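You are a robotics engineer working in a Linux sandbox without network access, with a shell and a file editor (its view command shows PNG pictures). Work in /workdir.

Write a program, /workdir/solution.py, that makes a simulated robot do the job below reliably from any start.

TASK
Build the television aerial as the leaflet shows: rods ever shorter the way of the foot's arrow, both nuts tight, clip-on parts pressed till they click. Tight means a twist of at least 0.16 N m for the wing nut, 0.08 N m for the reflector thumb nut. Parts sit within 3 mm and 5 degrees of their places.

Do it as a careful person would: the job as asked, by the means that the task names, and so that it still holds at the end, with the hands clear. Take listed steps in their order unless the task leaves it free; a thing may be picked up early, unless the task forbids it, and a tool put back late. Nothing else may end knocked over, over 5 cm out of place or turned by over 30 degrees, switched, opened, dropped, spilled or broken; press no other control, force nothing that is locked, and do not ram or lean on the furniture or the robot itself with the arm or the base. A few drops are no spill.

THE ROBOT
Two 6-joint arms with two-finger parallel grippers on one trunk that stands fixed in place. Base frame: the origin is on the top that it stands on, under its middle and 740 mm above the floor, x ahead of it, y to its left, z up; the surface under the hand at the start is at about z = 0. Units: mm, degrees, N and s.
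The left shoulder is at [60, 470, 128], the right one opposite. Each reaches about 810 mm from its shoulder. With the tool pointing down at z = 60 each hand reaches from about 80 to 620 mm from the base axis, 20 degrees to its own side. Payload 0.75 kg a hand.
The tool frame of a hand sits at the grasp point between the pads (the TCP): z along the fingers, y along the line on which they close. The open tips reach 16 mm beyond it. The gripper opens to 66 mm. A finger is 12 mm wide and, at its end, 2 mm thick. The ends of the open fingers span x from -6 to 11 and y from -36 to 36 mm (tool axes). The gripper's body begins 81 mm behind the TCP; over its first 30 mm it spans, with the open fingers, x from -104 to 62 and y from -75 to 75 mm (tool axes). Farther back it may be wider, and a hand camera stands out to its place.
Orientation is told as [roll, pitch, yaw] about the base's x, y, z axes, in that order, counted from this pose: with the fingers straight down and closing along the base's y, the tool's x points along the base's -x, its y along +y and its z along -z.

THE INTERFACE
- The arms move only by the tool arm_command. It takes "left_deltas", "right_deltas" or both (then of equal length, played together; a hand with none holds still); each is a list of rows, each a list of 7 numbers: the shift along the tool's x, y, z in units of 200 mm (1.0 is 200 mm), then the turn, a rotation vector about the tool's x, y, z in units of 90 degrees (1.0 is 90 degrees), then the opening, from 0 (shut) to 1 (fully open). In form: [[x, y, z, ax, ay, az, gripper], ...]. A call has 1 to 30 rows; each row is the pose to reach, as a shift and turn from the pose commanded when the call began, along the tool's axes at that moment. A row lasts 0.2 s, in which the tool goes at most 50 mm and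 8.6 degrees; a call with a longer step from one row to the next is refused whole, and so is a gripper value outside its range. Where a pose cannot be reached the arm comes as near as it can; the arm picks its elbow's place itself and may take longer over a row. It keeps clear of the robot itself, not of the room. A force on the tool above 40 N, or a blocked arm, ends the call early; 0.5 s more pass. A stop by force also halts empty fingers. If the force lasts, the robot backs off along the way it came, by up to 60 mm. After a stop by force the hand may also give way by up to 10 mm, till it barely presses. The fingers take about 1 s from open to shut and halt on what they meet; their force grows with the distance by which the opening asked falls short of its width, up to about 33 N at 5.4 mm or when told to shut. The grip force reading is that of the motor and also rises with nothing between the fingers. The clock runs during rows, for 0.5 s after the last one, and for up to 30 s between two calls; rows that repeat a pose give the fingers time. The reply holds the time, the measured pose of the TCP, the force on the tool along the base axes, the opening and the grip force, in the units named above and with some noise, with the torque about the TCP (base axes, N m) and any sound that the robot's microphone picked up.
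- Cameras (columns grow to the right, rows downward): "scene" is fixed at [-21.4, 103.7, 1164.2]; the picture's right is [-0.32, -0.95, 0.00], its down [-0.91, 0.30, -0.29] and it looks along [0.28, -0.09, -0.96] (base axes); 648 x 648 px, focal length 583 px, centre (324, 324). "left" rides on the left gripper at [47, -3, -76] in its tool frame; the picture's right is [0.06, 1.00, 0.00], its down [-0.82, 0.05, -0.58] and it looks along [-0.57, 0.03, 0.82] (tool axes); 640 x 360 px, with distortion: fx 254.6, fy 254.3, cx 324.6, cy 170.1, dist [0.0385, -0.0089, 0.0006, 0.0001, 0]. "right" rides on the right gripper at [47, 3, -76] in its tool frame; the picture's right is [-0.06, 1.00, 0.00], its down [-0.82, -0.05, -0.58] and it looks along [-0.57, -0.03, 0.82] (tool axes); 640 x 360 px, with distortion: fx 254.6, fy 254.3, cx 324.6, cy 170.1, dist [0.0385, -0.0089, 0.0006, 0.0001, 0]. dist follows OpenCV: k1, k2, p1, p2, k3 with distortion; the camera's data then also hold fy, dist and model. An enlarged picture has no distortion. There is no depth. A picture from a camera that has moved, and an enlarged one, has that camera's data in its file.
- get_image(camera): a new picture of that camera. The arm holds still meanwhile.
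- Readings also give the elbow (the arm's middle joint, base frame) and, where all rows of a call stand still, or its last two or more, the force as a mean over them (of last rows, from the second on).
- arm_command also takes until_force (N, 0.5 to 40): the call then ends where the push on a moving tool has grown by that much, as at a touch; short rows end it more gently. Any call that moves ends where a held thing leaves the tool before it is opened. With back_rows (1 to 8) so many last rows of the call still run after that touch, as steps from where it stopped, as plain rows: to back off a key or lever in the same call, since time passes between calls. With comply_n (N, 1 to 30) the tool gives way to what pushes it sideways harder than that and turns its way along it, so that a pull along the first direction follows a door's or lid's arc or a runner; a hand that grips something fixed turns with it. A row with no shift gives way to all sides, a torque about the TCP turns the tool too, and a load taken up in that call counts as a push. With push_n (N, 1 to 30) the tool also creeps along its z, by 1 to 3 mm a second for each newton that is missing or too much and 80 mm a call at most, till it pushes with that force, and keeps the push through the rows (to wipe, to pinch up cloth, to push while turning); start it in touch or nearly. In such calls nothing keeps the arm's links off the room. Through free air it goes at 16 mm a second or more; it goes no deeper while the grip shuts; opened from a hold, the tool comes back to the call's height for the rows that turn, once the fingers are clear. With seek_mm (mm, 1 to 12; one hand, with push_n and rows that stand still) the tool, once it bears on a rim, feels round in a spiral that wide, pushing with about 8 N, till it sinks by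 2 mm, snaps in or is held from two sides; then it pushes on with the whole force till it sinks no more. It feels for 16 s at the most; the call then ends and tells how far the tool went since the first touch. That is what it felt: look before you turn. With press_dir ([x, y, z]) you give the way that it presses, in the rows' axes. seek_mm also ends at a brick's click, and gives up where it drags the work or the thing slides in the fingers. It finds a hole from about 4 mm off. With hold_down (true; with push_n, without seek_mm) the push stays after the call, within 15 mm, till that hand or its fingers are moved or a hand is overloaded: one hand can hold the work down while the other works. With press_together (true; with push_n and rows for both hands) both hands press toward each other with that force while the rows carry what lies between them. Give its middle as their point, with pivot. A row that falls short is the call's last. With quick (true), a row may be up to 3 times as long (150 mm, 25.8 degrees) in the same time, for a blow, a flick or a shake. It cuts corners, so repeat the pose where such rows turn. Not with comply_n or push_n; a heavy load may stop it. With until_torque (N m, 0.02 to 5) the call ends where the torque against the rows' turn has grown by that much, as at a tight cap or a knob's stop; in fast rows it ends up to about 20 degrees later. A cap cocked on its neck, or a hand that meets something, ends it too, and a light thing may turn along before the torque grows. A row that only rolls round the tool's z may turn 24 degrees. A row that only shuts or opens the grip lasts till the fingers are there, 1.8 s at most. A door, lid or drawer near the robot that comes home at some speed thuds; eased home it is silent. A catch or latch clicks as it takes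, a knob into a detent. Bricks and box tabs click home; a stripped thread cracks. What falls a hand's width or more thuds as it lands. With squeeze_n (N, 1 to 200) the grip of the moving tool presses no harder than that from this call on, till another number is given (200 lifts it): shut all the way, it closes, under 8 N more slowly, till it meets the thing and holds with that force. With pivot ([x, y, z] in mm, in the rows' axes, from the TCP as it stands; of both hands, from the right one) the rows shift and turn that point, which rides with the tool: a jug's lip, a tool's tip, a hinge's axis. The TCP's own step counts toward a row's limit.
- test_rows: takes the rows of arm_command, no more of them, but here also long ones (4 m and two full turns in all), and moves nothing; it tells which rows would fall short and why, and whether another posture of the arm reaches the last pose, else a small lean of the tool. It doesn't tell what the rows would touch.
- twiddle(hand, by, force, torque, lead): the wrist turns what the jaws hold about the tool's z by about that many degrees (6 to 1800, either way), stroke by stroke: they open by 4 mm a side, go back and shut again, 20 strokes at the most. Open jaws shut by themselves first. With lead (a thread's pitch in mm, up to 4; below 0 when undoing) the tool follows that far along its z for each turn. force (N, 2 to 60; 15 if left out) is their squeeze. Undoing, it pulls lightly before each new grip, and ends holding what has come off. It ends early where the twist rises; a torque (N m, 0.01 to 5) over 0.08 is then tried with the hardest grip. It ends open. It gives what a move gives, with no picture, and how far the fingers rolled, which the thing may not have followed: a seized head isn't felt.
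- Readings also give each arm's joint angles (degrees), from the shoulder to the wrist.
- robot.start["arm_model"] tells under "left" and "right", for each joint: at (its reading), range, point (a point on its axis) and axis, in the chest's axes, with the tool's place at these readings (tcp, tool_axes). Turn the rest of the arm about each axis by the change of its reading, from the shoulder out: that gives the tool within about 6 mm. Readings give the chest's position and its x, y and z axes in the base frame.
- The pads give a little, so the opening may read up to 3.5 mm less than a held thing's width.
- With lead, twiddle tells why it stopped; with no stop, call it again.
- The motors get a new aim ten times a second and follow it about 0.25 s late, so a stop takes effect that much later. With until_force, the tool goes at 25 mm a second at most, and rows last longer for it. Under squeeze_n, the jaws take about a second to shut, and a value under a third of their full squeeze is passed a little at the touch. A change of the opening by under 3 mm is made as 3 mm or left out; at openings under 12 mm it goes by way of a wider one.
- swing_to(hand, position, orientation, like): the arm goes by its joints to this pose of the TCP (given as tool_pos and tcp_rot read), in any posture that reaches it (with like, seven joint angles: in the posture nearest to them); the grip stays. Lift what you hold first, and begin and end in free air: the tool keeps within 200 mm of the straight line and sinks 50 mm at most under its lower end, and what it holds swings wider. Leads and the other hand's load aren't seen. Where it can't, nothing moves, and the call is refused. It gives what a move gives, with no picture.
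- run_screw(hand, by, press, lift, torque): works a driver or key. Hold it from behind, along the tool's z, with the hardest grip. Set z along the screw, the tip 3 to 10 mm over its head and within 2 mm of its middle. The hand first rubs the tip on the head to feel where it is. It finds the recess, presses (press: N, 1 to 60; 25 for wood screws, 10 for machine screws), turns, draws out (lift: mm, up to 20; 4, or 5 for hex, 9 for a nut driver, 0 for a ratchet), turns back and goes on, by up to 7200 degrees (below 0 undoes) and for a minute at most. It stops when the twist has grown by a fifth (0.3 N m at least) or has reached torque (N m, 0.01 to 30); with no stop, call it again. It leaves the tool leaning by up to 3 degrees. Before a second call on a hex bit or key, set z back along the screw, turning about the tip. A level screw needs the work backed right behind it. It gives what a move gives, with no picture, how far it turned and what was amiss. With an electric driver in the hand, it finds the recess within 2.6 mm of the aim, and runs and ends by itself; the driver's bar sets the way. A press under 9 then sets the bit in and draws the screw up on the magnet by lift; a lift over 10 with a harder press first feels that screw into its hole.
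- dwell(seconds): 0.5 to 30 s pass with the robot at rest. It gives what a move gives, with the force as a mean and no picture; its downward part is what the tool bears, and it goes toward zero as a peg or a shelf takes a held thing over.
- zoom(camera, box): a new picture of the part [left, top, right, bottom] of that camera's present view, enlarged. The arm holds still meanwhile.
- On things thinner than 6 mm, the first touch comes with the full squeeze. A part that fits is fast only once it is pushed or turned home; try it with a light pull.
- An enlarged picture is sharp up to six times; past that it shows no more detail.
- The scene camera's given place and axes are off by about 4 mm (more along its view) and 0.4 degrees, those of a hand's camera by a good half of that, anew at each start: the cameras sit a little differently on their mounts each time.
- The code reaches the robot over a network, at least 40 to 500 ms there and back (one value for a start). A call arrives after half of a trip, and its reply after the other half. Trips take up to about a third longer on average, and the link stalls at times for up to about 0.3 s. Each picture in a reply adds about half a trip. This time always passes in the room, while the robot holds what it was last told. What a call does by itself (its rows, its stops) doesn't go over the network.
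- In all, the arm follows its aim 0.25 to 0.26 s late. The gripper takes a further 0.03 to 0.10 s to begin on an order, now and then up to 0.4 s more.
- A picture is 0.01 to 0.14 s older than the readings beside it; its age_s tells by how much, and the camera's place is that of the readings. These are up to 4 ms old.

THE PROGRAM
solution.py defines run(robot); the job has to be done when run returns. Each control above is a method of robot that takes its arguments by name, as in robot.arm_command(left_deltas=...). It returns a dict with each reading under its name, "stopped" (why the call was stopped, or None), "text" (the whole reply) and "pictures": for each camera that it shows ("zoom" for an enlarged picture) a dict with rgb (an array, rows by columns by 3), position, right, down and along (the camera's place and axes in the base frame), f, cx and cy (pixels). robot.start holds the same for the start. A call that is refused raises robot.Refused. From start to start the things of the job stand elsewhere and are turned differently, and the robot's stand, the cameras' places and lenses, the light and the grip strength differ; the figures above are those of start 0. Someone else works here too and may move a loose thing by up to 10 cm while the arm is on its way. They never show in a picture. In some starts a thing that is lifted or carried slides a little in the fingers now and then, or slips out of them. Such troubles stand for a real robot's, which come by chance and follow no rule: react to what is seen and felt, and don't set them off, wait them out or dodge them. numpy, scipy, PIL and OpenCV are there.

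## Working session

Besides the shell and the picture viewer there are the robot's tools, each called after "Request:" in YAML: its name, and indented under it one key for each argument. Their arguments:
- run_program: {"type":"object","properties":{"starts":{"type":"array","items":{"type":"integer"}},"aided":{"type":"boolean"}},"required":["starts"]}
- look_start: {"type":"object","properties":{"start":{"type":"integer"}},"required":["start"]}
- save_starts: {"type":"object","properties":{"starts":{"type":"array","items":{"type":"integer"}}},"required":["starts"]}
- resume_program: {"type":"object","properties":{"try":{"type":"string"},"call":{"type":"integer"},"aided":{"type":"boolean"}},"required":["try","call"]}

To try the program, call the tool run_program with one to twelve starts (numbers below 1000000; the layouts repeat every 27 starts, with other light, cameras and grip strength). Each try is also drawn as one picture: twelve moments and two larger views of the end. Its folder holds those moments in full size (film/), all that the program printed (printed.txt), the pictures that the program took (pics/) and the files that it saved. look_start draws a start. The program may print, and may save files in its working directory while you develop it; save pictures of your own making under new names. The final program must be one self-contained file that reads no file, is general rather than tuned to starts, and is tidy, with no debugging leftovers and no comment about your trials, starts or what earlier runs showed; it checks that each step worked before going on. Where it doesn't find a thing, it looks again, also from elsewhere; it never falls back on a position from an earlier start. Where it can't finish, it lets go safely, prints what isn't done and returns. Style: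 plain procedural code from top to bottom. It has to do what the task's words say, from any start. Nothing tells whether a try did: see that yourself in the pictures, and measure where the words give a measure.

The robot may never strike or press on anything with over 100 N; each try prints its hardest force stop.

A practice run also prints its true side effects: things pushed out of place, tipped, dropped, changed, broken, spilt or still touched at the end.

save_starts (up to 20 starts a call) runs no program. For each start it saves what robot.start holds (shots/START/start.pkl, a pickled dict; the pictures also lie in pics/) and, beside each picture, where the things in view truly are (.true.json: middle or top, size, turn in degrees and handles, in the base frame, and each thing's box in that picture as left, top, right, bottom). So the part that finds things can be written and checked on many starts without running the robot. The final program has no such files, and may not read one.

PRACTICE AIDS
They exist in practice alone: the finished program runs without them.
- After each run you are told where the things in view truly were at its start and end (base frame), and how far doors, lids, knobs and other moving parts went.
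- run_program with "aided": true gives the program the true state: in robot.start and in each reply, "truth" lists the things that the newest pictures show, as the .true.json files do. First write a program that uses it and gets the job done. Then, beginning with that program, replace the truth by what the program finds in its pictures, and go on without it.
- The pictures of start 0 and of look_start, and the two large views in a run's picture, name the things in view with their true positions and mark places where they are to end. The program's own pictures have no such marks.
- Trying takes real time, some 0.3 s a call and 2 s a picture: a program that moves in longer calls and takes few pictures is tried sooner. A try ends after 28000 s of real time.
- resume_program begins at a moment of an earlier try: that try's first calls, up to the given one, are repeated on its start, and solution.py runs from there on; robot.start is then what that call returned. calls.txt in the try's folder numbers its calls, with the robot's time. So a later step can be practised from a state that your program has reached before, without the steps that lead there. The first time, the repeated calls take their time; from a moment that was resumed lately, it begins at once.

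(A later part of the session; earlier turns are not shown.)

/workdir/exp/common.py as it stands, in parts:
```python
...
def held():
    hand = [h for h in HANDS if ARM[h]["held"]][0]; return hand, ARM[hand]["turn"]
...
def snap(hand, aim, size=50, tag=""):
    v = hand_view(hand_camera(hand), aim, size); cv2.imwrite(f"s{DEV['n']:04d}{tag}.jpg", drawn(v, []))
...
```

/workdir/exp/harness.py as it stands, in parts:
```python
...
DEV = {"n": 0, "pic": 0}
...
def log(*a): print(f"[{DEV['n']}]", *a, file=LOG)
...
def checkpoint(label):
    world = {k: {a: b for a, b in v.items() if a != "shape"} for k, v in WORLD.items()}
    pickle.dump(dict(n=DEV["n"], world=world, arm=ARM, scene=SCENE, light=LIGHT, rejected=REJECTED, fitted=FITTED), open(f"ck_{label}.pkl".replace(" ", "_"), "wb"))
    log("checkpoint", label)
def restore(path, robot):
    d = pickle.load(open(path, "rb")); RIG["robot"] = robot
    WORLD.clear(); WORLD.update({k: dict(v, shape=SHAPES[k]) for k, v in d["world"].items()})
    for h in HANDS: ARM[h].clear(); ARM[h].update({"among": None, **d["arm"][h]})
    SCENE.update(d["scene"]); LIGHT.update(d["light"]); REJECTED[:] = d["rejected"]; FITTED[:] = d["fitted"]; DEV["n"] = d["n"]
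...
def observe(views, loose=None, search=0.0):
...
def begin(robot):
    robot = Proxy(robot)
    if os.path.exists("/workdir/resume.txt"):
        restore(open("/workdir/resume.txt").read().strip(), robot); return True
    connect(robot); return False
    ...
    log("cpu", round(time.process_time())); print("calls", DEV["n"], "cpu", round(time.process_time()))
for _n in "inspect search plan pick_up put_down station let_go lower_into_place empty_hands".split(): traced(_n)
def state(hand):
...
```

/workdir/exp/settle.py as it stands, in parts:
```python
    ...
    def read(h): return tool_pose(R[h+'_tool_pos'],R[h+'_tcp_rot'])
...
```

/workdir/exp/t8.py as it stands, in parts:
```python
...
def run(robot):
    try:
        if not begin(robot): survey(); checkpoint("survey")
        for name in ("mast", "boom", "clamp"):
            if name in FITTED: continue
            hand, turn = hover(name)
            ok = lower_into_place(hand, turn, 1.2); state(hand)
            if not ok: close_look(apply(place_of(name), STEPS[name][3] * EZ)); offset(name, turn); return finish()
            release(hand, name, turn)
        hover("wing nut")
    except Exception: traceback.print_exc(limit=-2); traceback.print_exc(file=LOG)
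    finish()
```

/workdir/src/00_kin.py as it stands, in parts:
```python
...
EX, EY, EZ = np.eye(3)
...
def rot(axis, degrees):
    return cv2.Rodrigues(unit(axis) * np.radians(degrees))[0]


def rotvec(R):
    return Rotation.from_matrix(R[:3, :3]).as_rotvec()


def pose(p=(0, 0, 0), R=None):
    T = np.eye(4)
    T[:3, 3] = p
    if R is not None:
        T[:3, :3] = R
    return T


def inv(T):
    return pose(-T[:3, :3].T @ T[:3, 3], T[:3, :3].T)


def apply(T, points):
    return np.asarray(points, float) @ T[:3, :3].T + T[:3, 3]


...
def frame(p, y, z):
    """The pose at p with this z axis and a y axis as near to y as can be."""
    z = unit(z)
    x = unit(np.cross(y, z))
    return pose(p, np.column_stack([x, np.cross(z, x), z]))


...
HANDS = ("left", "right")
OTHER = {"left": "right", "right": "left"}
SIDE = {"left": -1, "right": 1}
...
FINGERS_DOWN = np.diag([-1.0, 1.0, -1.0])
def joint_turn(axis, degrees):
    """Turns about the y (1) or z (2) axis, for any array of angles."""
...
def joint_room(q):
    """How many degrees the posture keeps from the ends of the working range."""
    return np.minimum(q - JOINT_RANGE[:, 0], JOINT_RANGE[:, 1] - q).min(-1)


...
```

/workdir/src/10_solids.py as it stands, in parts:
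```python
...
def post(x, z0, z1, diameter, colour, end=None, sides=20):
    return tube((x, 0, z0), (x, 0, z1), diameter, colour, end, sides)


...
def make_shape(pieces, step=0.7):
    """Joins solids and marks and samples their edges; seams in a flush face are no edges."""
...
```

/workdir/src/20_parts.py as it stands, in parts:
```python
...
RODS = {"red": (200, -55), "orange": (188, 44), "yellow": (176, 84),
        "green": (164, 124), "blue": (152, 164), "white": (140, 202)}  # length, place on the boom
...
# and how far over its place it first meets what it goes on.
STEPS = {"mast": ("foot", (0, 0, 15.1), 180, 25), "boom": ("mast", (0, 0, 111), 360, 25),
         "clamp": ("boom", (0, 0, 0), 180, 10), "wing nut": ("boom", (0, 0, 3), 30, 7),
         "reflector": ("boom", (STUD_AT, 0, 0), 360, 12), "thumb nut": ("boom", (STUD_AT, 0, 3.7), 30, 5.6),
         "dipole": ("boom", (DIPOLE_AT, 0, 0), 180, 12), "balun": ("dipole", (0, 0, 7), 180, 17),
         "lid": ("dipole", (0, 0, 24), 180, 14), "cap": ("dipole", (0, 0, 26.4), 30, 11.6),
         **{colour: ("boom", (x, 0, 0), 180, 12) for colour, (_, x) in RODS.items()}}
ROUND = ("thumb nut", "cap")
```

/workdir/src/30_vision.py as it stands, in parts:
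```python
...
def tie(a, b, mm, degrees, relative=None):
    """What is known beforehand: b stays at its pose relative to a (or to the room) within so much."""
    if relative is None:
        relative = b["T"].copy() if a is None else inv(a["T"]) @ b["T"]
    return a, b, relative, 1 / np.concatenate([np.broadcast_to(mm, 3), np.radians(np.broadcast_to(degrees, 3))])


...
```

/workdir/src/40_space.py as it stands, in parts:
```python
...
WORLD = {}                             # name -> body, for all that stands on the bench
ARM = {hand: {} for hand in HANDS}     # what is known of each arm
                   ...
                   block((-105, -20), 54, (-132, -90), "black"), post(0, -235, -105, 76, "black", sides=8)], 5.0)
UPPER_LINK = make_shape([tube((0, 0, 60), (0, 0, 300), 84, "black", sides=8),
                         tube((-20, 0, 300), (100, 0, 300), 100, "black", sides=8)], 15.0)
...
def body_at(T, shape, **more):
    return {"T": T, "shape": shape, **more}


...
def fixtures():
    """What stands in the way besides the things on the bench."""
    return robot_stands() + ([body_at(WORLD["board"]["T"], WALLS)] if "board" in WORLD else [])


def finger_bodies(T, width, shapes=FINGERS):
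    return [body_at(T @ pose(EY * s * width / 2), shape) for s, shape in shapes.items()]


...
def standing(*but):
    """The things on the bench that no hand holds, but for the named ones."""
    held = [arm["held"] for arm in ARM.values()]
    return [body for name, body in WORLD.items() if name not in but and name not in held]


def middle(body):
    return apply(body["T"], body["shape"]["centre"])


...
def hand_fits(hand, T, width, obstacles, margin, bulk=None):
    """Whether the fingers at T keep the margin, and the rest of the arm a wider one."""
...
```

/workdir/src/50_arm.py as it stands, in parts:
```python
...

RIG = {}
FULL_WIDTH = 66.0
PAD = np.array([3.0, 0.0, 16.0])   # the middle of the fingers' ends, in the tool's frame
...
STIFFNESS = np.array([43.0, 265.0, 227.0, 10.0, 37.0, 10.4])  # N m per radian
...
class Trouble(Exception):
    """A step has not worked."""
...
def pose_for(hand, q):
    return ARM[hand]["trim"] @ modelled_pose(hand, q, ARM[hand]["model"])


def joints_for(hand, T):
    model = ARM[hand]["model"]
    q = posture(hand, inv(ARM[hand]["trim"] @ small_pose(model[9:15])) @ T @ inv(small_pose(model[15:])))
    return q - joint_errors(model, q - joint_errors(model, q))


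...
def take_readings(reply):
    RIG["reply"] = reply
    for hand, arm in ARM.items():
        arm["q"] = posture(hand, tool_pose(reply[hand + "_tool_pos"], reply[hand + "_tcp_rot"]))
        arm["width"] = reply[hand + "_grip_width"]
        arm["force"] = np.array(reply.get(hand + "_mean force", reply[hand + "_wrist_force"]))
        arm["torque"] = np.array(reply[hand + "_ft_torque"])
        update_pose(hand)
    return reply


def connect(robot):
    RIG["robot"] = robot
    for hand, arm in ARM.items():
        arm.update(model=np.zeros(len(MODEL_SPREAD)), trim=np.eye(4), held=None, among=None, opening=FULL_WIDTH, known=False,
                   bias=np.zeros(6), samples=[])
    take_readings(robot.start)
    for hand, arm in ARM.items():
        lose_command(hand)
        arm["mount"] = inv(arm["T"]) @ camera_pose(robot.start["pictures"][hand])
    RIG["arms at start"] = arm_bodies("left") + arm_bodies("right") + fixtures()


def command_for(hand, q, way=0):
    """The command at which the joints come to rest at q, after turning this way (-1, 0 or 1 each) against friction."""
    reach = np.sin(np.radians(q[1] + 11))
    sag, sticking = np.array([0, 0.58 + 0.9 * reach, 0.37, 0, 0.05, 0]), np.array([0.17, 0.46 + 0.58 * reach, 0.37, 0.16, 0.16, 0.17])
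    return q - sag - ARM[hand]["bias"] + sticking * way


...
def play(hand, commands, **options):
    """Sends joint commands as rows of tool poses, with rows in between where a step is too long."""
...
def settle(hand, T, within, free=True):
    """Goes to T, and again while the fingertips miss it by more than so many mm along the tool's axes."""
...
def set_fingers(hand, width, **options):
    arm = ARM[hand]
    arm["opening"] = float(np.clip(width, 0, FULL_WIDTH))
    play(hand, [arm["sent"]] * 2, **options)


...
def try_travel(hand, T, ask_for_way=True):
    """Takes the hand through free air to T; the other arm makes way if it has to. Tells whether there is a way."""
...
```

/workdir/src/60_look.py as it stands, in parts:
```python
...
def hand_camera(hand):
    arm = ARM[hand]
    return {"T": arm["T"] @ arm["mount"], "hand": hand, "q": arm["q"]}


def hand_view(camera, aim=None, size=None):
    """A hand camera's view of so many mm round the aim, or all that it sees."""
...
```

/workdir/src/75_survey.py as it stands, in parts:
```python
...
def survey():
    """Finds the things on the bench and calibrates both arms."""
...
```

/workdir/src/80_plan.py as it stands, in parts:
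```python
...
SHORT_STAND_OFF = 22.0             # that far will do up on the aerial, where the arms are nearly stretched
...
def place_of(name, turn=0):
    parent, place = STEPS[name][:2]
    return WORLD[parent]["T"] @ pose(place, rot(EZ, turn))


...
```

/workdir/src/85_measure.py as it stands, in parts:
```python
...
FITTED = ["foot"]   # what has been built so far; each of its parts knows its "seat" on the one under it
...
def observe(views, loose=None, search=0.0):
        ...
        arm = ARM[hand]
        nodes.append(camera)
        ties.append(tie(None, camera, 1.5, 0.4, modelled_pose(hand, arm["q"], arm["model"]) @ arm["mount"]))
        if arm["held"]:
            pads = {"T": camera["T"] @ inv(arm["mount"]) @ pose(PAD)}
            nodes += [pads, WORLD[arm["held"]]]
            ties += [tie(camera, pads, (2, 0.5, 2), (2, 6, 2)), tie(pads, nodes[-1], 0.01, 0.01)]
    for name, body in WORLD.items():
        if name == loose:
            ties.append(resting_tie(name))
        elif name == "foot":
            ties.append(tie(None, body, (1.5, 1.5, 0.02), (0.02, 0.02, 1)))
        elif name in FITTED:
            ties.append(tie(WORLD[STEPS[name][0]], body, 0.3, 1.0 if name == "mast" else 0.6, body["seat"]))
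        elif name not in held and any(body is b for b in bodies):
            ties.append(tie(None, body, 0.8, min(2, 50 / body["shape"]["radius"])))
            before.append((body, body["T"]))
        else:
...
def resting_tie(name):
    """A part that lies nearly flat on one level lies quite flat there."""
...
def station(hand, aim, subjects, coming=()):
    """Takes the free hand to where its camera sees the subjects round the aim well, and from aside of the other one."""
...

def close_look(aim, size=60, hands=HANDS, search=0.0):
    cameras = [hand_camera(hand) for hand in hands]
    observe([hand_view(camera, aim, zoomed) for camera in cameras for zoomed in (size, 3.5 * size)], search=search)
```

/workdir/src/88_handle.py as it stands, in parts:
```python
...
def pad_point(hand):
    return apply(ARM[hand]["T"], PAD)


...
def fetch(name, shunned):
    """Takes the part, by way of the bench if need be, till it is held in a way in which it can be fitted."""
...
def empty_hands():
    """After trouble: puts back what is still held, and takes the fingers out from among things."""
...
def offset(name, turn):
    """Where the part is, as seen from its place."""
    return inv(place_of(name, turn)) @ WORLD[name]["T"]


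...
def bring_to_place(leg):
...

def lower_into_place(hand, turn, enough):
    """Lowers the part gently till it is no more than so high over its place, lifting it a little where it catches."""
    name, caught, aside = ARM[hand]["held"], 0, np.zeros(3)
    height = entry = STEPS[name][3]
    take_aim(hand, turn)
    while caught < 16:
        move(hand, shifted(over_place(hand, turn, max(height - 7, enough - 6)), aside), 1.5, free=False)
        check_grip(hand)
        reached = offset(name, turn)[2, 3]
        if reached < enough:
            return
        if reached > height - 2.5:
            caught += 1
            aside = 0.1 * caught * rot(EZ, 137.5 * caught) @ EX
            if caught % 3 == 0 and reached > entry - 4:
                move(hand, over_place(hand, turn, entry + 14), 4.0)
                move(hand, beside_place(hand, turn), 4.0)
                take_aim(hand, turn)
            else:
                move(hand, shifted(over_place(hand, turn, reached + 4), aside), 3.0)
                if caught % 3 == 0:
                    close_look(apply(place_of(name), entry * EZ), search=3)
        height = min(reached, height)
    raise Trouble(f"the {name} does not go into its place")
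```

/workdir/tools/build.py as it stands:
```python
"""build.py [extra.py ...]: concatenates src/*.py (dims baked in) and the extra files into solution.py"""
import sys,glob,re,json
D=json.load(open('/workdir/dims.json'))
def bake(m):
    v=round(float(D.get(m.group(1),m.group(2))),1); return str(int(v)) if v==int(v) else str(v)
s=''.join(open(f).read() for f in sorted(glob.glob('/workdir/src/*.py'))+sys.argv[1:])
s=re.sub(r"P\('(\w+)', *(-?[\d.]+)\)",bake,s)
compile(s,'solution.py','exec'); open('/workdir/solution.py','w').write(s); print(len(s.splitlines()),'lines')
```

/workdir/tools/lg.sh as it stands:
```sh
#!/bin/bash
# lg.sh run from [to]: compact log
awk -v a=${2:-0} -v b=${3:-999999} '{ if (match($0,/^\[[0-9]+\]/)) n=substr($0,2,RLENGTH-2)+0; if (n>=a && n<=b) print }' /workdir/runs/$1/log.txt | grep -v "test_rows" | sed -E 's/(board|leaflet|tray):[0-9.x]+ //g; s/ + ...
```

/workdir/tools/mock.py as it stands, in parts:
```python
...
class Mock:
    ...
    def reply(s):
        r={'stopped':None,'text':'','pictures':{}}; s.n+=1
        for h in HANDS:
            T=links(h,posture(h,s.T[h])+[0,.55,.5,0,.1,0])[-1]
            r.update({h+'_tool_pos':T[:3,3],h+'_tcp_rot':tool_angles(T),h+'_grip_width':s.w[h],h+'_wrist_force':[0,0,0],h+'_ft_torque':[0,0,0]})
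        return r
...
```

```bash
cd /workdir && python - <<'E'
import sys; sys.path.insert(0,'tools'); from ed import *
f='src/50_arm.py'
sub(f,'''    RIG["reply"] = reply
''','''    RIG["heard"] += str(reply.get("heard", ""))
''')
sub(f,'RIG = {}','RIG = {"heard": ""}')
E
grep -n 'RIG\["reply"\]' -r src exp tools | head; cat > src/89_fasten.py <<'E'


# ---------------------------------------------------------------- pressing home and screwing down

def bearing(hand, newtons):
    """What to add to the joints' command so that the fingertips bear straight down with that force."""
    poses = pose_for(hand, ARM[hand]["q"] + np.vstack([np.zeros(6), np.eye(6)]))
    heights = poses[:, 2] @ np.r_[PAD, 1]
    return newtons * (heights[0] - heights[1:]) * np.degrees(np.degrees(0.001)) / STIFFNESS


def swivelled(hand, q, degrees, point):
    """The posture with the hand rolled clockwise, in which the wrist keeps a point of the tool where it is at q."""
    rolled = q + np.eye(6)[5] * SIDE[hand] * degrees
    at = pose_for(hand, np.vstack([q, rolled, rolled + np.eye(6)[3:5]]))[:, :3] @ np.r_[point, 1]
    rolled[3:5] += np.linalg.lstsq((at[2:] - at[1]).T, at[0] - at[1])[0]
    return rolled


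def swivel(hand, degrees, point):
    """Rolls the hand about a point between its pads; shoulder and elbow stay as they are."""
    arm = ARM[hand]
    postures = [swivelled(hand, arm["goal"], angle, point) for angle in np.linspace(0, degrees, int(abs(degrees) / 7) + 2)[1:]]
    ahead, arm["goal"] = arm["sent"] - arm["goal"], postures[-1]
    play(hand, [q + ahead for q in postures])
E
cat > exp/t11.py <<'E'
@guarded
def run(robot):
    begin(robot)
    hand, turn = held(); arm = ARM[hand]; name = "wing nut"
    set_fingers(hand, 46); arm["held"] = None; FITTED.append(name)
    WORLD[name].update(seat=pose((0, 0, 3.3), rot(EZ, 23)), group="aerial"); WORLD[name]["T"] = WORLD["boom"]["T"] @ WORLD[name]["seat"]
    close_look(apply(place_of(name), 7 * EZ), search=3)
    log("mast", (inv(WORLD["foot"]["T"]) @ WORLD["mast"]["T"])[:3, 3])
    T = place_of(name); tool = frame(apply(T, 3 * EZ), arm["T"][:3, 1], -T[:3, 2]) @ pose(-PAD)
    settle(hand, tool, (1.2, 1.2, 1.0))
    point = PAD - 3 * EZ
    swivel(hand, -180, point); log("pad", apply(inv(T), pad_point(hand))); set_fingers(hand, 0); q0 = arm["q"][5]
    for i in range(50):
        swivel(hand, 15 if i < 4 else 4, point)
        log(f"{q0 - arm['q'][5]:.1f}: {(arm['sent'] - arm['q'])[5]:.2f} / {arm['torque'][2]:.2f} w{arm['width']}", apply(inv(T), pad_point(hand)))
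        if i % 8 == 0: snap(OTHER[hand], apply(place_of(name), 7 * EZ), 120)
        if abs(arm["torque"][2]) > 1.5 or RIG["heard"]: break
    snap(OTHER[hand], apply(place_of(name), 7 * EZ), 120)
E
echo /workdir/runs/028_start1/ck_end.pkl > resume.txt; python tools/build.py exp/harness.py exp/common.py exp/t11.py
```

```text
exp/t6.py:34:            move(hand, shifted(over_place(hand, turn, entry + 1), [*d, 0]), 1.0, False); offset(name, turn); log(RIG["reply"]["clock"])
2250 lines
```

Request:
resume_program:
  try: "028_start1"
  call: 414

```text
start 1: the program ran to its end; ended at 884 s after 64 calls; force stops 0; side effects: aerial wing nut is still touched; picture: runs/029_start1/film.png
truly, at the start (base frame, mm): aerial boom middle [205.0, 20.0, 20.0], turned -90.0 degrees; boom clamp middle [113.0, -293.0, 6.0], turned -138.0 degrees; reflector grid middle [388.0, 418.0, 58.0], turned -86.0 degrees; balun board middle [400.0, 285.0, 24.0], turned -90.0 degrees; aerial mast middle [168.0, 307.0, 18.0], turned 142.0 degrees; wing nut middle [213.0, -397.0, 15.0], turned 169.0 degrees; red aerial rod middle [385.0, -330.0, 21.0], turned -90.0 degrees; orange aerial rod middle [385.0, -225.0, 21.0], turned -90.0 degrees; yellow aerial rod middle [385.0, -400.0, 21.0], turned -90.0 degrees; green aerial rod middle [385.0, -295.0, 21.0], turned -90.0 degrees; blue aerial rod middle [385.0, -365.0, 21.0], turned -90.0 degrees; white aerial rod middle [385.0, -260.0, 21.0], turned -90.0 degrees; reflector thumb nut middle [273.0, -269.0, 15.0], turned 37.0 degrees; dipole loop middle [360.0, 350.0, 26.0], turned -90.0 degrees; grey dipole lid middle [315.0, 285.0, 13.0], turned -90.0 degrees; aerial foot middle [365.0, 30.0, 28.0], turned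 -90.0 degrees
truly, at the end (base frame, mm): aerial boom middle [363.0, 32.0, 130.0], turned -92.0 degrees; boom clamp middle [363.0, 32.0, 131.0], turned 88.0 degrees; reflector grid middle [388.0, 418.0, 58.0], turned -86.0 degrees; balun board middle [400.0, 285.0, 24.0], turned -90.0 degrees; aerial mast middle [363.0, 31.0, 83.0], turned 88.0 degrees; wing nut middle [364.0, 31.0, 145.0], turned 94.0 degrees; red aerial rod middle [385.0, -330.0, 21.0], turned -90.0 degrees; orange aerial rod middle [385.0, -225.0, 21.0], turned -90.0 degrees; yellow aerial rod middle [385.0, -400.0, 21.0], turned -90.0 degrees; green aerial rod middle [385.0, -295.0, 21.0], turned -90.0 degrees; blue aerial rod middle [385.0, -365.0, 21.0], turned -90.0 degrees; white aerial rod middle [385.0, -260.0, 21.0], turned -90.0 degrees; reflector thumb nut middle [273.0, -269.0, 15.0], turned 37.0 degrees; dipole loop middle [360.0, 350.0, 26.0], turned -90.0 degrees; grey dipole lid middle [315.0, 285.0, 13.0], turned -90.0 degrees; red dust cap middle [508.0, 296.0, 17.0], turned -93.0 degrees
calls 478 cpu 2
```

```bash
cd /workdir && W=130 tools/lg.sh 029_start1 0
```

```text
[419] observe left d[0.53 0.76 0.02]/0.1 right d[-0.22 0.95 0.62]/0.1 foot:0.93x1154 dipole:0.93x500 reflector:0.98x253 lid:0.89x7
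[419] mast [ 0.04 0.07 14.2 ]
[422] settle 3 calls, miss [-0.29 -0.4 0.86] 0.2 bias [ 0.05 0.08 0.07 -0.08 -0.03 0.07] F [ 5.1 -8.6 2. ]
[424] pad [0.09 0.56 4.07]
[426] 14.1: -0.96 / 0.15 w12.0 [-0.16 1.34 2.37]
[428] 28.5: -1.58 / 0.20 w12.0 [0.09 1.49 2.25]
[429] 42.7: -2.37 / 0.28 w12.3 [0.04 1.69 2.34]
[430] 57.2: -2.93 / 0.38 w12.3 [0.44 1.49 2.25]
[431] 61.2: -2.92 / 0.43 w12.3 [0.47 1.54 2.26]
[432] 64.9: -3.15 / 0.45 w12.3 [0.49 1.52 2.25]
[433] 68.9: -3.19 / 0.51 w12.6 [0.83 1.21 2.36]
[434] 72.5: -3.60 / 0.51 w12.6 [0.97 1.22 2.37]
[435] 76.3: -3.82 / 0.54 w12.6 [0.88 1.02 2.38]
[437] 80.3: -3.80 / 0.61 w12.9 [0.56 1.14 2.28]
[438] 85.0: -3.14 / 0.45 w12.9 [0.54 0.87 2.28]
[439] 88.4: -3.68 / 0.55 w13.2 [0.57 0.53 2.38]
[440] 91.7: -4.37 / 0.58 w13.4 [0.69 0.38 2.51]
[441] 95.7: -4.41 / 0.63 w13.4 [0.65 0.27 2.5 ]
[442] 99.6: -4.51 / 0.66 w13.4 [0.61 0.25 2.51]
[443] 103.3: -4.84 / 0.75 w13.4 [0.51 0.07 2.31]
[444] 107.0: -5.13 / 0.71 w13.4 [0.51 0.08 2.33]
[446] 111.1: -5.03 / 0.79 w13.4 [0.38 0.01 2.34]
[447] 114.7: -5.44 / 0.76 w13.4 [ 0.37 -0.04 2.35]
[448] 118.4: -5.65 / 0.89 w13.4 [ 0.26 -0.08 2.35]
[449] 122.1: -5.96 / 0.87 w13.4 [ 0.19 -0.1 2.36]
[450] 126.2: -5.94 / 0.92 w13.7 [ 0.16 -0.01 2.37]
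[451] 129.9: -6.15 / 0.98 w13.7 [ 0.18 -0.12 2.29]
[452] 133.7: -6.35 / 0.96 w13.7 [0.37 0.22 2.39]
[453] 137.7: -6.37 / 1.00 w13.7 [ 0.01 -0.59 2.32]
[455] 141.1: -6.99 / 1.07 w13.7 [ 0.03 -0.66 2.32]
[456] 144.7: -7.38 / 1.10 w13.7 [-0.03 -0.62 2.43]
[457] 148.7: -7.41 / 1.09 w13.7 [-0.31 -0.97 2.64]
[458] 152.4: -7.72 / 1.11 w13.7 [-0.35 -1. 2.64]
[459] 156.3: -7.83 / 1.20 w13.7 [-0.34 -1.02 2.55]
[460] 160.1: -8.03 / 1.18 w13.7 [-0.36 -1.04 2.57]
[461] 163.9: -8.21 / 1.24 w13.7 [-0.45 -0.97 2.49]
[462] 167.4: -8.72 / 1.29 w14.0 [-0.41 -0.99 2.5 ]
[464] 171.3: -8.75 / 1.33 w14.0 [-0.54 -0.94 2.48]
[465] 175.8: -8.32 / 1.28 w14.0 [-0.7 -1.05 2.71]
[466] 179.1: -9.00 / 1.38 w14.0 [-0.73 -1.09 2.73]
[467] 182.6: -9.45 / 1.45 w14.0 [-0.79 -1.05 2.72]
[468] 186.8: -9.25 / 1.44 w14.3 [-0.69 -1.02 2.53]
[469] 192.9: -7.16 / 1.08 w14.3 [-0.71 -0.96 2.58]
[470] 198.1: -6.00 / 0.84 w14.6 [-0.9 -1.17 2.68]
[471] 201.2: -6.90 / 1.32 w14.3 [-0.99 -1.21 2.68]
[473] 205.5: -6.62 / 0.90 w14.3 [-0.9 -1.16 2.78]
[474] 210.0: -6.09 / 0.92 w14.6 [-0.92 -1.04 2.8 ]
[475] 212.7: -7.40 / 1.16 w14.6 [-0.66 -0.99 2.9 ]
[476] 214.4: -9.71 / 1.50 w14.6 [-0.7 -1. 2.89]
[477] 217.2: -10.90 / 1.67 w15.4 [-0.96 -0.86 2.89]
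[478] checkpoint end
[478] cpu 2
```

```bash
cd /workdir && cat src/30_vision.py | sed -n 95,223p; sed -n 1,149p src/75_survey.py
```

```text
        gx, gy = cv2.Sobel(image, cv2.CV_32F, 1, 0), cv2.Sobel(image, cv2.CV_32F, 0, 1)
        c, s = (gx * gx - gy * gy).sum(2) / level ** 2, 2 * (gx * gy).sum(2) / level ** 2
        power = np.hypot(c, s) + 1e-9
        strength = power / (power + (2.5 * view["faint"] * shrink ** 0.5) ** 2)
        strength *= power / cv2.dilate(power, np.ones((3, 3)))
        maps = []
        for angle in np.arange(8) * np.pi / 4:
            response = strength * np.maximum((c * float(np.cos(angle)) + s * float(np.sin(angle))) / power, 0) ** 2
            near = np.maximum(response, 0.8 * cv2.dilate(response, np.ones((3, 3))))
            maps.append(np.maximum(near, 0.45 * cv2.dilate(response, np.ones((5, 5)))))
        view["edges", shrink] = np.array(maps, np.float32)
    return view["edges", shrink]


def slide_scores(maps, layers, pixels, reach, size):
    """The mean of the maps under the pixels, for every shift of up to reach pixels."""
    total = np.zeros((2 * reach + 1, 2 * reach + 1), np.float32)
    width, height = map(int, size)
    for layer, (u, v) in zip(layers.tolist(), np.round(pixels).astype(int).tolist()):
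        u0, v0, u1, v1 = max(u - reach, 0), max(v - reach, 0), min(u + reach + 1, width), min(v + reach + 1, height)
        if u1 > u0 and v1 > v0:
            total[v0 - v + reach:v1 - v + reach, u0 - u + reach:u1 - u + reach] += maps[layer][v0:v1, u0:u1]
    return total / max(len(pixels), 1)


def directions(normals):
    return np.round(np.arctan2(normals[:, 1], normals[:, 0]) * 8 / np.pi).astype(int) % 8


def best_shift(view, pixels, normals, reach):
    """The shift of up to reach pixels that lays the samples on edges best."""
    shrink = 2 if reach < 40 else 3 if reach < 90 else 4
    small = int(reach / shrink) + 1
    maps = edge_maps(view, shrink)
    scores = slide_scores(maps, directions(normals), (pixels + 0.5) / shrink - 0.5, small, maps.shape[:0:-1])
    steps = np.arange(-small, small + 1)
    scores -= 0.06 * np.hypot(*np.meshgrid(steps, steps)) / small
    v, u = np.unravel_index(np.argmax(scores), scores.shape)
    return np.array([steps[u], steps[v]]) * shrink


def cross_matrix(v):
    return np.array([[0, -v[2], v[1]], [v[2], 0, -v[0]], [-v[1], v[0], 0]])


def tie(a, b, mm, degrees, relative=None):
    """What is known beforehand: b stays at its pose relative to a (or to the room) within so much."""
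    if relative is None:
        relative = b["T"].copy() if a is None else inv(a["T"]) @ b["T"]
    return a, b, relative, 1 / np.concatenate([np.broadcast_to(mm, 3), np.radians(np.broadcast_to(degrees, 3))])


def solve_poses(matches, ties, free, blur):
    """One Gauss-Newton step on the free poses; edges count by how near they are, on the scale blur."""
    slot = {id(node): slice(6 * i, 6 * i + 6) for i, node in enumerate(free)}
    H, g = 1e-9 * np.eye(6 * len(free)), np.zeros(6 * len(free))

    def add(terms, residual, weight):
        terms = [(slot[id(node)], J) for node, J in terms if id(node) in slot]
        for rows, J in terms:
            g[rows] += J.T @ (weight * residual)
            for columns, K in terms:
                H[rows, columns] += J.T @ (weight[:, None] * K)

    for m in matches:
        view, body, normals = m["view"], m["body"], m["normals"]
        M = inv(view["camera"]["T"]) @ body["T"]
        local = apply(M, m["points"])
        scale = view["f"] / local[:, 2]
        miss = np.sum(project(view, local) * normals, 1)[:, None] - m["at"]
        sigma = np.hypot(0.6, 0.08 * scale)
        off = miss if m["guide"] is None else m["guide"][:, None] - m["at"]
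        odds = m["strength"] * np.exp(-0.5 * (off / np.maximum(sigma, blur * m["reach"])[:, None]) ** 2)
        residual = np.sum(odds * miss, 1) / (odds.sum(1) + 1e-9)
        m.update(guide=None, weight=odds.sum(1) / (odds.sum(1) + 0.15), residual=residual, sigma=sigma)
        G = scale[:, None] * np.column_stack([normals, -np.sum(normals * local[:, :2], 1) / local[:, 2]])
        B = G @ M[:3, :3]
        weight = m["weight"] / (9 * np.maximum(sigma, 0.5 * blur * m["reach"]) ** 2)
        add([(body, np.hstack([B, np.cross(m["points"], B)])), (view["camera"], np.hstack([-G, np.cross(G, local)]))],
            residual, weight)
        m["terms"] = (B, G, local, weight)
    for a, b, relative, stiffness in ties:
        error = inv(relative if a is None else a["T"] @ relative) @ b["T"]
        back = inv(relative)
        R = back[:3, :3]
        lever = np.block([[R, cross_matrix(back[:3, 3]) @ R], [np.zeros((3, 3)), R]])
        add([(b, np.eye(6)), (a, -lever)], np.concatenate([error[:3, 3], rotvec(error)]), stiffness ** 2)
    step = -np.linalg.solve(H, g)
    for node in free:
        d = step[slot[id(node)]]
        node["T"] = node["T"] @ pose(d[:3], cv2.Rodrigues(d[3:])[0])
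    return H


def outlines(views, bodies, others, most, search):
    """Each body's outline in each view, slid by up to search mm onto the edges there; a "group" slides as one."""
    for view in views:
        groups = {}
        for body in bodies:
            line = outline(view, body, others, most)
            if len(line[0]) >= 8:
                groups.setdefault(body.get("group", id(body)), []).append((body, *line))
        for group in groups.values():
            pixels, normals, depths = (np.concatenate([line[k] for line in group]) for k in (2, 3, 4))
            shift = best_shift(view, pixels, normals, search * view["f"] / np.median(depths)) if search else 0
            for body, index, pixels, normals, _ in group:
                yield view, body, index, pixels + shift, normals


def fit(views, bodies, free, ties, others=(), search=0.0, rounds=(10, 5, 3), most=300):
    """Moves the free bodies and cameras till the bodies' edges lie on the pictures' edges.

    Notes in each body which share of its edges was "matched", out of how many "seen"."""
    others = list(others) + [b for b in bodies if not any(b is o for o in others)]
    for turn, reach in enumerate(rounds):
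        matches = []
        for view, body, index, pixels, normals in outlines(views, bodies, others, most, search * (turn == 0)):
            offsets, strength = edges_across(view, pixels, normals, reach)
            guide = np.sum(pixels * normals, 1)
            matches.append({"view": view, "body": body, "points": body["shape"]["points"][index], "index": index,
                            "normals": normals, "at": guide[:, None] + offsets, "strength": strength,
                            "guide": guide, "reach": reach})
        for blur in (0.5, 0.4, 0.3, 0.2):
            information = solve_poses(matches, ties, free, blur)
    for body in bodies:
        weights = np.concatenate([m["weight"] for m in matches if m["body"] is body] + [[]])
        body["seen"], body["matched"] = len(weights), np.mean(weights > 0.5) if len(weights) else 0.0
    return information, matches



# ---------------------------------------------------------------- the survey: what lies where, and how the arms truly stand

REJECTED = []   # (name, place) of what looked like a part from afar, but was none


def look_for(views, names):
    """Searches the views for the parts; those found go into the world. A view tells the "area" that it shows."""
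    levels = [(view, level_view(view, *view["area"], 1.0 if view["camera"] is SCENE else 0.7)) for view in views if "area" in view]
    for name in names:
        known, spots, chosen = [body for other, body in WORLD.items() if other != name], [], []
        for view, level in levels:
            spots += [(strength, view, spot) for strength, spot in seeds(dict(level, free=free_pixels(level, known)), name, 4)]
        for _, view, spot in sorted(spots, key=lambda s: -s[0]):
            if (sum(np.linalg.norm(spot - other) < 20 for _, other in chosen) < 2
                    and not any(name == other and np.linalg.norm((spot - place)[:2]) < 25 for other, place in REJECTED)):
                chosen.append((view, spot))
        for batch in (chosen[:2], chosen[2:4], chosen[4:8]):
            body = recognise(views, name, batch, known)
            if body and body["shown"] > 0.45 and body["score"] > max(0.86, WORLD.get(name, {}).get("score", 0)):
                WORLD[name] = body
                if body["score"] > 1.05:
                    break
    if "foot" in names and "foot" in WORLD:
        T = WORLD["foot"]["T"]
        WORLD["foot"]["T"] = pose([*T[:2, 3], 8], frame(T[:3, 3], T[:3, 1], EZ)[:3, :3])


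def missing():
    return [name for name in LOOKS if name not in WORLD]


def register(view, degrees):
    """Finds the pose of a hand's camera, which may be off by so many degrees, from the known things."""
    camera, bodies, results = view["camera"], standing(), []
    start = camera["T"]
    for roll in range(-degrees, degrees + 1, 2):
        camera["T"] = start @ pose(R=rot(EZ, roll))
        outlines = [outline(view, body, bodies, 60) for body in bodies]
        pixels, normals = (np.vstack([o[k] for o in outlines]) for k in (1, 2))
        if len(pixels) < 30:
            continue
        right, down = np.degrees(best_shift(view, pixels, normals, (0.03 + 0.024 * degrees) * view["f"]) / (1.15 * view["f"]))
        camera["T"] = camera["T"] @ pose(R=rot(EY, -right) @ rot(EX, down))
        fit([view], bodies, [camera], [tie(None, camera, 2 + 2 * degrees, 1 + degrees / 2)], rounds=(14, 10, 6, 3), most=80)
        results.append((sum(b["matched"] * b["seen"] for b in bodies) / (30 + sum(b["seen"] for b in bodies)), camera["T"]))
    share, camera["T"] = max(results, key=lambda result: result[0], default=(0, start))
    return share > 0.45


def mount_from(view):
    """Where the camera sits on its hand, going by the fingertips in its view."""
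    arm, camera = ARM[view["camera"]["hand"]], view["camera"]
    tool = {"T": camera["T"] @ inv(arm["mount"])}
    tips = finger_bodies(tool["T"], arm["width"], FINGERTIPS)
    ties = [tie(None, tool, 3, 0.3)] + [tie(tool, tip, (0.01, 0.05, 0.01), 0.01) for tip in tips]
    fit([dict(view, blind=())], tips, [tool] + tips, ties, rounds=(22, 12, 6, 3))
    return inv(tool["T"]) @ camera["T"]


def fit_model(hand):
    """Fits the arm's errors to the camera poses that have been measured."""
    arm = ARM[hand]
    qs = np.array([camera["q"] for camera in arm["samples"]])
    seen = np.array([inv(camera["T"]) for camera in arm["samples"]])
    slack = np.diag([0.7] * 3 + [np.radians(0.12)] * 3) ** 2
    weights = np.array([np.linalg.inv(np.linalg.cholesky(camera["doubt"] + slack)) for camera in arm["samples"]])

    def misfit(scaled):
        errors = seen @ modelled_pose(hand, qs, scaled * MODEL_SPREAD) @ arm["mount"]
        errors = np.hstack([errors[:, :3, 3], Rotation.from_matrix(errors[:, :3, :3]).as_rotvec()])
        return np.r_[np.einsum("nij,nj->ni", weights, errors).ravel(), scaled]

    arm["model"] = least_squares(misfit, arm["model"] / MODEL_SPREAD, loss="soft_l1", f_scale=2.0).x * MODEL_SPREAD
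    update_pose(hand)


def adjust_all(views):
    """Fits all cameras and all things to all the views at once, and the arms to the cameras."""
    cameras = list({id(view["camera"]): view["camera"] for view in views if view["camera"] is not SCENE}.values())
    bodies = standing()
    ties = [tie(None, camera, 8, 2) for camera in cameras] + [tie(None, SCENE, 5, 0.5)]
    for name, body in WORLD.items():
        flat = {"board": (0.01, 0.01), "tray": (3, 1), "leaflet": (5, 1), "foot": (3, 1)}.get(name)
        ties.append(tie(None, body, (flat[0], flat[0], 0.02), (0.02, 0.02, flat[1])) if flat else rest_tie(body))
    information, _ = fit(views, bodies, cameras + [SCENE] + bodies, ties, rounds=(7, 3), most=150)
    doubts = np.linalg.inv(information)
    for i, camera in enumerate(cameras):
        camera["doubt"] = doubts[6 * i:6 * i + 6, 6 * i:6 * i + 6]
    for hand in {camera["hand"] for camera in cameras}:
        fit_model(hand)


def complete(views):
    """Brings all views into agreement, drops what they do not bear out and looks for what is missing."""
    adjust_all(views)
    for name in LOOKS:
        if name in WORLD and WORLD[name]["matched"] < 0.62:
            del WORLD[name]
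    if missing():
        look_for(views, missing())
    adjust_all(views)


def learn_from(view):
    """Uses a hand's wide view to know the arm better. Tells whether it was of use."""
    camera = view["camera"]
    arm = ARM[camera["hand"]]
    if not (len(arm["samples"]) > 1 and register(view, 2) or register(view, 4 if len(arm["samples"]) > 2 else 8)):
        return False
    camera["doubt"] = np.diag([1.5] * 3 + [np.radians(0.3)] * 3) ** 2
    arm["samples"].append(camera)
    fit_model(camera["hand"])
    return True


def scan_aims(hand):
    """Spots spread over the hand's half of the bench, first those with most known things round them."""
    board, s = WORLD["board"]["T"][:3, 3], -SIDE[hand]
    aims = [np.array([x, y, 10.0]) for x, y in ((board[0] + 25, board[1] + 70 * s), (board[0] + 50, board[1] + 300 * s),
                                                (board[0] + 40, board[1] + 430 * s), (190, 300 * s), (200, 60 * s))]
    return sorted(aims, key=lambda aim: -min(3, sum(np.linalg.norm(middle(b) - aim) < 170 for b in standing("board"))))


def survey():
    """Finds the things on the bench and calibrates both arms."""
    picture = RIG["robot"].start["pictures"]["scene"]
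    SCENE.update(picture=picture, T=camera_pose(picture))
    for hand in HANDS:
        rest(hand)
    views = [dict(scene_view(), area=(BENCH.min(0), BENCH.max(0)))]
    find_fixtures(views[0])
    look_for(views, missing())
    for hand in HANDS:
        mounts = []
        for aim in scan_aims(hand):
            if go_and_look(hand, aim):
                camera = hand_camera(hand)
                wide, close = hand_view(camera), dict(hand_view(camera, aim, 260), area=(aim - 230, aim + 230))
                mounts.append(mount_from(close))
                ARM[hand]["mount"] = mounts[np.argmin([sum(gap(a, b)[0] for b in mounts) for a in mounts])]
                wide["blind"] = close["blind"] = blind_spots(camera)
                if learn_from(wide):
                    views += [wide, close]
        rest(hand)
        if len(ARM[hand]["samples"]) < 3:
            raise Trouble(f"the {hand} camera does not see enough of the bench")
    complete(views)
```

```bash
cd /workdir && python - <<'E'
import sys; sys.path.insert(0,'tools'); from ed import *
f='src/85_measure.py'
sub(f,'''        if name == loose:
            ties.append(resting_tie(name))''','''        if name == loose:
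            ties.append(tie(WORLD[STEPS[name][0]], body, 3, (4, 4, 15), body["seat"]) if name in FITTED else resting_tie(name))''')
sub(f,'''def close_look(aim, size=60, hands=HANDS, search=0.0):
    cameras = [hand_camera(hand) for hand in hands]
    observe([hand_view(camera, aim, zoomed) for camera in cameras for zoomed in (size, 3.5 * size)], search=search)''','''def close_look(aim, loose=None, search=0.0):
    observe([hand_view(camera, aim, size) for camera in map(hand_camera, HANDS) for size in (60, 210)], loose, search)''')
f='src/20_parts.py'
sub(f,'(0, 0, 15.1), 180, 25)','(0, 0, 14), 180, 26)')
f='src/88_handle.py'
sub(f,'''def lower_into_place(hand, turn, enough):''','''def lower_into_place(hand, turn, enough):''')
E
cat > src/89_fasten.py <<'E'


# ---------------------------------------------------------------- pressing home and screwing down

CLICKING = ("mast", "dipole", "balun", "lid", "cap", *RODS)
# For each nut: a stroke in degrees, the opening on the way back, how high the fingertips stay over its seat,
# the squeeze, and the twist in N m that is felt when it is well over tight.
NUTS = {"wing nut": (180, 46, 3.0, 200, 0.36), "thumb nut": (60, 23, 6.0, 12, 0.19)}


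def bearing(hand, newtons):
    """What to add to the joints' command so that the fingertips bear straight down with that force."""
    poses = pose_for(hand, ARM[hand]["q"] + np.vstack([np.zeros(6), np.eye(6)]))
    heights = poses[:, 2] @ np.r_[PAD, 1]
    return newtons * (heights[0] - heights[1:]) * np.degrees(np.degrees(0.001)) / STIFFNESS


def clicked():
    return "snap" in RIG["heard"] or "click" in RIG["heard"]


def press(hand, most):
    """Bears down ever harder, till there is a click or the force is reached, and eases off again."""
    arm = ARM[hand]
    touching = command_for(hand, arm["q"], np.tanh(30 * bearing(hand, 1)))
    for newtons in range(6, most + 1, 4):
        if not clicked():
            play(hand, [touching + bearing(hand, newtons + rise) for rise in (-2, 0, 0)])
    arm["goal"] = arm["q"]
    play(hand, list(np.linspace(arm["sent"], command_for(hand, arm["q"]), 4)[1:]))


def swivelled(hand, q, degrees, point):
    """The posture with the hand rolled clockwise, in which the wrist keeps a point of the tool where it is at q."""
    rolled = q + np.eye(6)[5] * SIDE[hand] * degrees
    at = pose_for(hand, np.vstack([q, rolled, rolled + np.eye(6)[3:5]]))[:, :3] @ np.r_[point, 1]
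    rolled[3:5] += np.linalg.lstsq((at[2:] - at[1]).T, at[0] - at[1])[0]
    return rolled


def swivel(hand, degrees, point):
    """Rolls the hand about a point between its pads; shoulder and elbow stay as they are."""
    arm = ARM[hand]
    postures = [swivelled(hand, arm["goal"], angle, point) for angle in np.linspace(0, degrees, int(abs(degrees) / 7) + 2)[1:]]
    ahead, arm["goal"] = arm["sent"] - arm["goal"], postures[-1]
    play(hand, [q + ahead for q in postures])


def turning_holds(name):
    """Hands and poses of the tool over the nut's place from which a whole stroke is free, the best first."""
    stroke, opening, height = NUTS[name][:3]
    place, obstacles = place_of(name), standing(name) + fixtures()
    wings = np.degrees(rotvec(inv(place) @ WORLD[name]["T"])[2])
    yaws = range(0, 360, 15) if name in ROUND else wings + np.array([0, 180, -12, 12, 168, 192])
    leans = [(0, 0), *itertools.product(range(4, 25 if name in ROUND else 9, 4), range(0, 360, 30))]
    holds = np.array([pose(height * EZ, rot(rot(EZ, azimuth) @ EX, lean) @ rot(EZ, yaw) @ FINGERS_DOWN) @ pose(-PAD)
                      for lean, azimuth in leans for yaw in yaws])
    rolls = pose(PAD) @ joint_turn(2, np.linspace(0, stroke, 7)) @ pose(-PAD)
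    strokes = holds[:, None] @ rolls
    slant = np.degrees(np.arccos(-holds[:, 2, 2])) + 100 * np.abs(strokes[:, :, 2, 1]).max(1)
    options = []
    for hand in HANDS:
        qs = joints_for(hand, place @ strokes)
        room = np.minimum(joint_room(qs).min(1), joint_room(joints_for(hand, place @ holds @ pose(-SHORT_STAND_OFF * EZ))))
        for i in np.flatnonzero((room > 0.5) & (np.abs(qs[:, -1, 5] - qs[:, 0, 5]) < stroke + 30)):
            options.append((slant[i] + np.maximum(12 - room[i], 0) + 6 * (ARM[hand]["hold"] is None), hand, i))
    for _, hand, i in sorted(options):
        if all(hand_fits(hand, place @ T, opening, obstacles, 1.0, 3) for T in strokes[i, [0, 6, 3, 1, 5, 2, 4]]):
            yield hand, holds[i]


def screw_down(name):
    """Turns a nut that has caught its thread, stroke by stroke, till it is tight."""
    stroke, opening, _, squeeze, tight = NUTS[name]
    for hand, hold in turning_holds(name):
        set_fingers(hand, opening)
        if try_travel(hand, place_of(name) @ hold @ pose(-SHORT_STAND_OFF * EZ)):
            break
    else:
        raise Trouble(f"no hand can turn the {name}")
    arm, aim, point = ARM[hand], middle(WORLD[name]), PAD - 4 * EZ
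    tool = place_of(name) @ hold
    station(OTHER[hand], aim, [WORLD[name], WORLD["boom"]], finger_bodies(tool, FULL_WIDTH) + [body_at(tool, TURNING_PALM)])
    close_look(aim, search=4)
    arm["among"], turned = opening, 0
    for count in range(3600 // stroke):
        settle(hand, place_of(name) @ hold, (1.5, 1.5, 1.3)) if count == 0 else None
        set_fingers(hand, 0, squeeze_n=squeeze)
        for angle in range(30, stroke + 1, 30):
            swivel(hand, 30, point)
            twist = -arm["torque"] @ arm["T"][:3, 2]
            if twist > tight:
                break
        WORLD[name]["seat"] = WORLD[name]["seat"] @ pose(R=rot(EZ, -angle))
        if twist > tight:
            break
        set_fingers(hand, opening)
        swivel(hand, -stroke, point)
    swivel(hand, -2, point)
    set_fingers(hand, 0, squeeze_n=200)
    let_go(hand, opening)
    if twist <= tight:
        raise Trouble(f"the {name} does not get tight")


def seat_error(name):
    """Measures how a part that has been fitted stands to its place."""
    body, parent = WORLD[name], WORLD[STEPS[name][0]]
    body["T"] = parent["T"] @ body["seat"]
    close_look(apply(place_of(name), STEPS[name][3] * EZ), name, search=3)
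    body["seat"] = inv(parent["T"]) @ body["T"]
    return inv(place_of(name)) @ body["T"]


def fit_part(name, shunned):
    leg = fetch(name, shunned)
    hand, entry = leg["hold"]["hand"], STEPS[name][3]
    turn = bring_to_place(leg)
    RIG["heard"] = ""
    lower_into_place(hand, turn, entry - 1.1 if name in NUTS else 4.0)
    if name in CLICKING:
        press(hand, 34)
    elif name in NUTS:
        swivel(hand, 0.1, PAD)
    height = offset(name, turn)[2, 3] if name in NUTS else 0
    let_go(hand, leg["hold"]["width"] + 2 * leg["room there"])
    FITTED.append(name)
    WORLD[name].update(seat=pose(STEPS[name][1] + height * EZ, rot(EZ, turn if name == "wing nut" else 0)), group="aerial")
    seat_error(name)
    if name in NUTS:
        screw_down(name)
        WORLD[name]["seat"][2, 3] = STEPS[name][1][2]
        seat_error(name)
E
python - <<'E'
import sys; sys.path.insert(0,'tools'); from ed import *
sub('src/40_space.py','UPPER_LINK =','''TURNING_PALM = make_shape([post(0, -135, -66, 215, "black", sides=12), post(0, -235, -135, 76, "black", sides=8)], 8.0)
UPPER_LINK =''')
sub('src/50_arm.py','held=None, among=None,','held=None, hold=None, among=None,')
sub('src/89_fasten.py','''6 * (ARM[hand]["hold"] is None)''','''np.linalg.norm(pad_point(hand) - place[:3, 3]) / 15''')
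sub('exp/harness.py','lower_into_place empty_hands".split()','lower_into_place empty_hands press screw_down fit_part".split()')
open('exp/harness.py','a').write('''
_seat_error = seat_error
def seat_error(name):
    r = _seat_error(name); log("  SEAT", name, r[:3, 3], np.degrees(rotvec(r)), f"{WORLD[name]['matched']:.2f}"); return r
_play = play
def play(hand, commands, **options):
    _play(hand, commands, **options)
    who = sys._getframe(1).f_code.co_name; a = ARM[hand]
    if who == "press": log("    press F", a["force"], "z", pad_point(hand).round(1), "w", a["width"])
    if who == "swivel" and a["opening"] == 0: DEV.setdefault("tw", []).append(f"{-a['torque'] @ a['T'][:3, 2]:.2f}")
    if who == "swivel" and a["opening"] > 0 and len(DEV.get("tw", [])) > 17: log("    twist", *DEV.pop("tw"), "pad", pad_point(hand).round(1))
_let_go = let_go
def let_go(hand, opening):
    if DEV.get("tw"): log("    twist", *DEV.pop("tw"), "pad", pad_point(hand).round(1))
    _let_go(hand, opening)
''')
E
cat > exp/t12.py <<'E'
@guarded
def run(robot):
    if not begin(robot):
        survey(); WORLD["foot"]["group"] = "aerial"; checkpoint("survey")
    for name in STEPS:
        if name in FITTED: continue
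        for i in range(3):
            try:
                fit_part(name, []); break
            except Trouble as e:
                log("TROUBLE", e); checkpoint("trouble")
                if "no way to" in str(e) or "no camera" in str(e) or i == 2 or name in FITTED: raise
                empty_hands()
        checkpoint(name)
E
cat exp/t8.py | head -12; grep -n checkpoint runs/022_start1/log.txt
```

```text
def hover(name):
    for i in range(4):
        try:
            leg = fetch(name, [])
            turn = bring_to_place(leg); hand = leg["hold"]["hand"]; ARM[hand]["turn"] = turn
            take_aim(hand, turn); offset(name, turn); checkpoint("over_" + name)
            return hand, turn
        except Trouble as e:
            log("TROUBLE", e)
            if "no way to" in str(e): raise
            empty_hands()
def release(hand, name, turn):
1:[43] checkpoint survey
38:[108] checkpoint over_mast
51:[121] checkpoint mast
67:[151] checkpoint over_boom
80:[164] checkpoint boom
98:[190] checkpoint over_clamp
110:[202] checkpoint clamp
```

```bash
cd /workdir && python - <<'E'
import sys; sys.path.insert(0,'tools'); from ed import *
f='src/89_fasten.py'
sub(f,'''    set_fingers(hand, 0, squeeze_n=200)
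''','''    set_fingers(hand, opening, squeeze_n=200)
''')
sub(f,'''    elif name in NUTS:
        swivel(hand, 0.1, PAD)
''','')
sub('exp/t12.py','''survey(); WORLD["foot"]["group"] = "aerial"; checkpoint("survey")''','''survey(); checkpoint("survey")
    WORLD["foot"]["group"] = "aerial"''')
sub('exp/harness.py','{"among": None, **d','{"among": None, "hold": None, **d')
E
echo /workdir/runs/022_start1/ck_survey.pkl > resume.txt; python tools/build.py exp/harness.py exp/common.py exp/t12.py && python -c "import ast;ast.parse(open('solution.py').read())"
```

```text
2368 lines
```

Request:
resume_program:
  try: "022_start1"
  call: 43

```text
start 1: the program ran to its end; ended at 1043 s after 698 calls; force stops 0; side effects: none; picture: runs/030_start1/film.png
truly, at the start (base frame, mm): aerial boom middle [205.0, 20.0, 20.0], turned -90.0 degrees; boom clamp middle [113.0, -293.0, 6.0], turned -138.0 degrees; reflector grid middle [388.0, 418.0, 58.0], turned -86.0 degrees; balun board middle [400.0, 285.0, 24.0], turned -90.0 degrees; aerial mast middle [168.0, 307.0, 18.0], turned 142.0 degrees; wing nut middle [213.0, -397.0, 15.0], turned 169.0 degrees; red aerial rod middle [385.0, -330.0, 21.0], turned -90.0 degrees; orange aerial rod middle [385.0, -225.0, 21.0], turned -90.0 degrees; yellow aerial rod middle [385.0, -400.0, 21.0], turned -90.0 degrees; green aerial rod middle [385.0, -295.0, 21.0], turned -90.0 degrees; blue aerial rod middle [385.0, -365.0, 21.0], turned -90.0 degrees; white aerial rod middle [385.0, -260.0, 21.0], turned -90.0 degrees; reflector thumb nut middle [273.0, -269.0, 15.0], turned 37.0 degrees; dipole loop middle [360.0, 350.0, 26.0], turned -90.0 degrees; grey dipole lid middle [315.0, 285.0, 13.0],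 turned -90.0 degrees; aerial foot middle [365.0, 30.0, 28.0], turned -90.0 degrees
truly, at the end (base frame, mm): aerial boom middle [365.0, 31.0, 132.0], turned -91.0 degrees; boom clamp middle [365.0, 30.0, 132.0], turned 88.0 degrees; reflector grid middle [368.0, 217.0, 164.0], turned -91.0 degrees; balun board middle [400.0, 285.0, 24.0], turned -90.0 degrees; aerial mast middle [365.0, 30.0, 83.0], turned 89.0 degrees; wing nut middle [365.0, 30.0, 146.0], turned 117.0 degrees; red aerial rod middle [385.0, -330.0, 21.0], turned -90.0 degrees; orange aerial rod middle [385.0, -225.0, 21.0], turned -90.0 degrees; yellow aerial rod middle [385.0, -400.0, 21.0], turned -90.0 degrees; green aerial rod middle [385.0, -295.0, 21.0], turned -90.0 degrees; blue aerial rod middle [385.0, -365.0, 21.0], turned -90.0 degrees; white aerial rod middle [385.0, -260.0, 21.0], turned -90.0 degrees; reflector thumb nut middle [368.0, 201.0, 142.0], turned 109.0 degrees; dipole loop middle [360.0, 350.0, 26.0], turned -90.0 degrees; grey dipole lid middle [315.0, 285.0, 13.0], turned -90.0 degrees; red dust cap middle [508.0, 296.0, 17.0], turned -93.0 degrees
Traceback (most recent call last):
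  File "solution.py", line 2260, in g
    try: r = f(*a, **k)
             ~^^^^^^^^^
  File "solution.py", line 2164, in screw_down
    raise Trouble(f"no hand can turn the {name}")
<run_path>.Trouble: no hand can turn the thumb nut
calls 741 cpu 62
```

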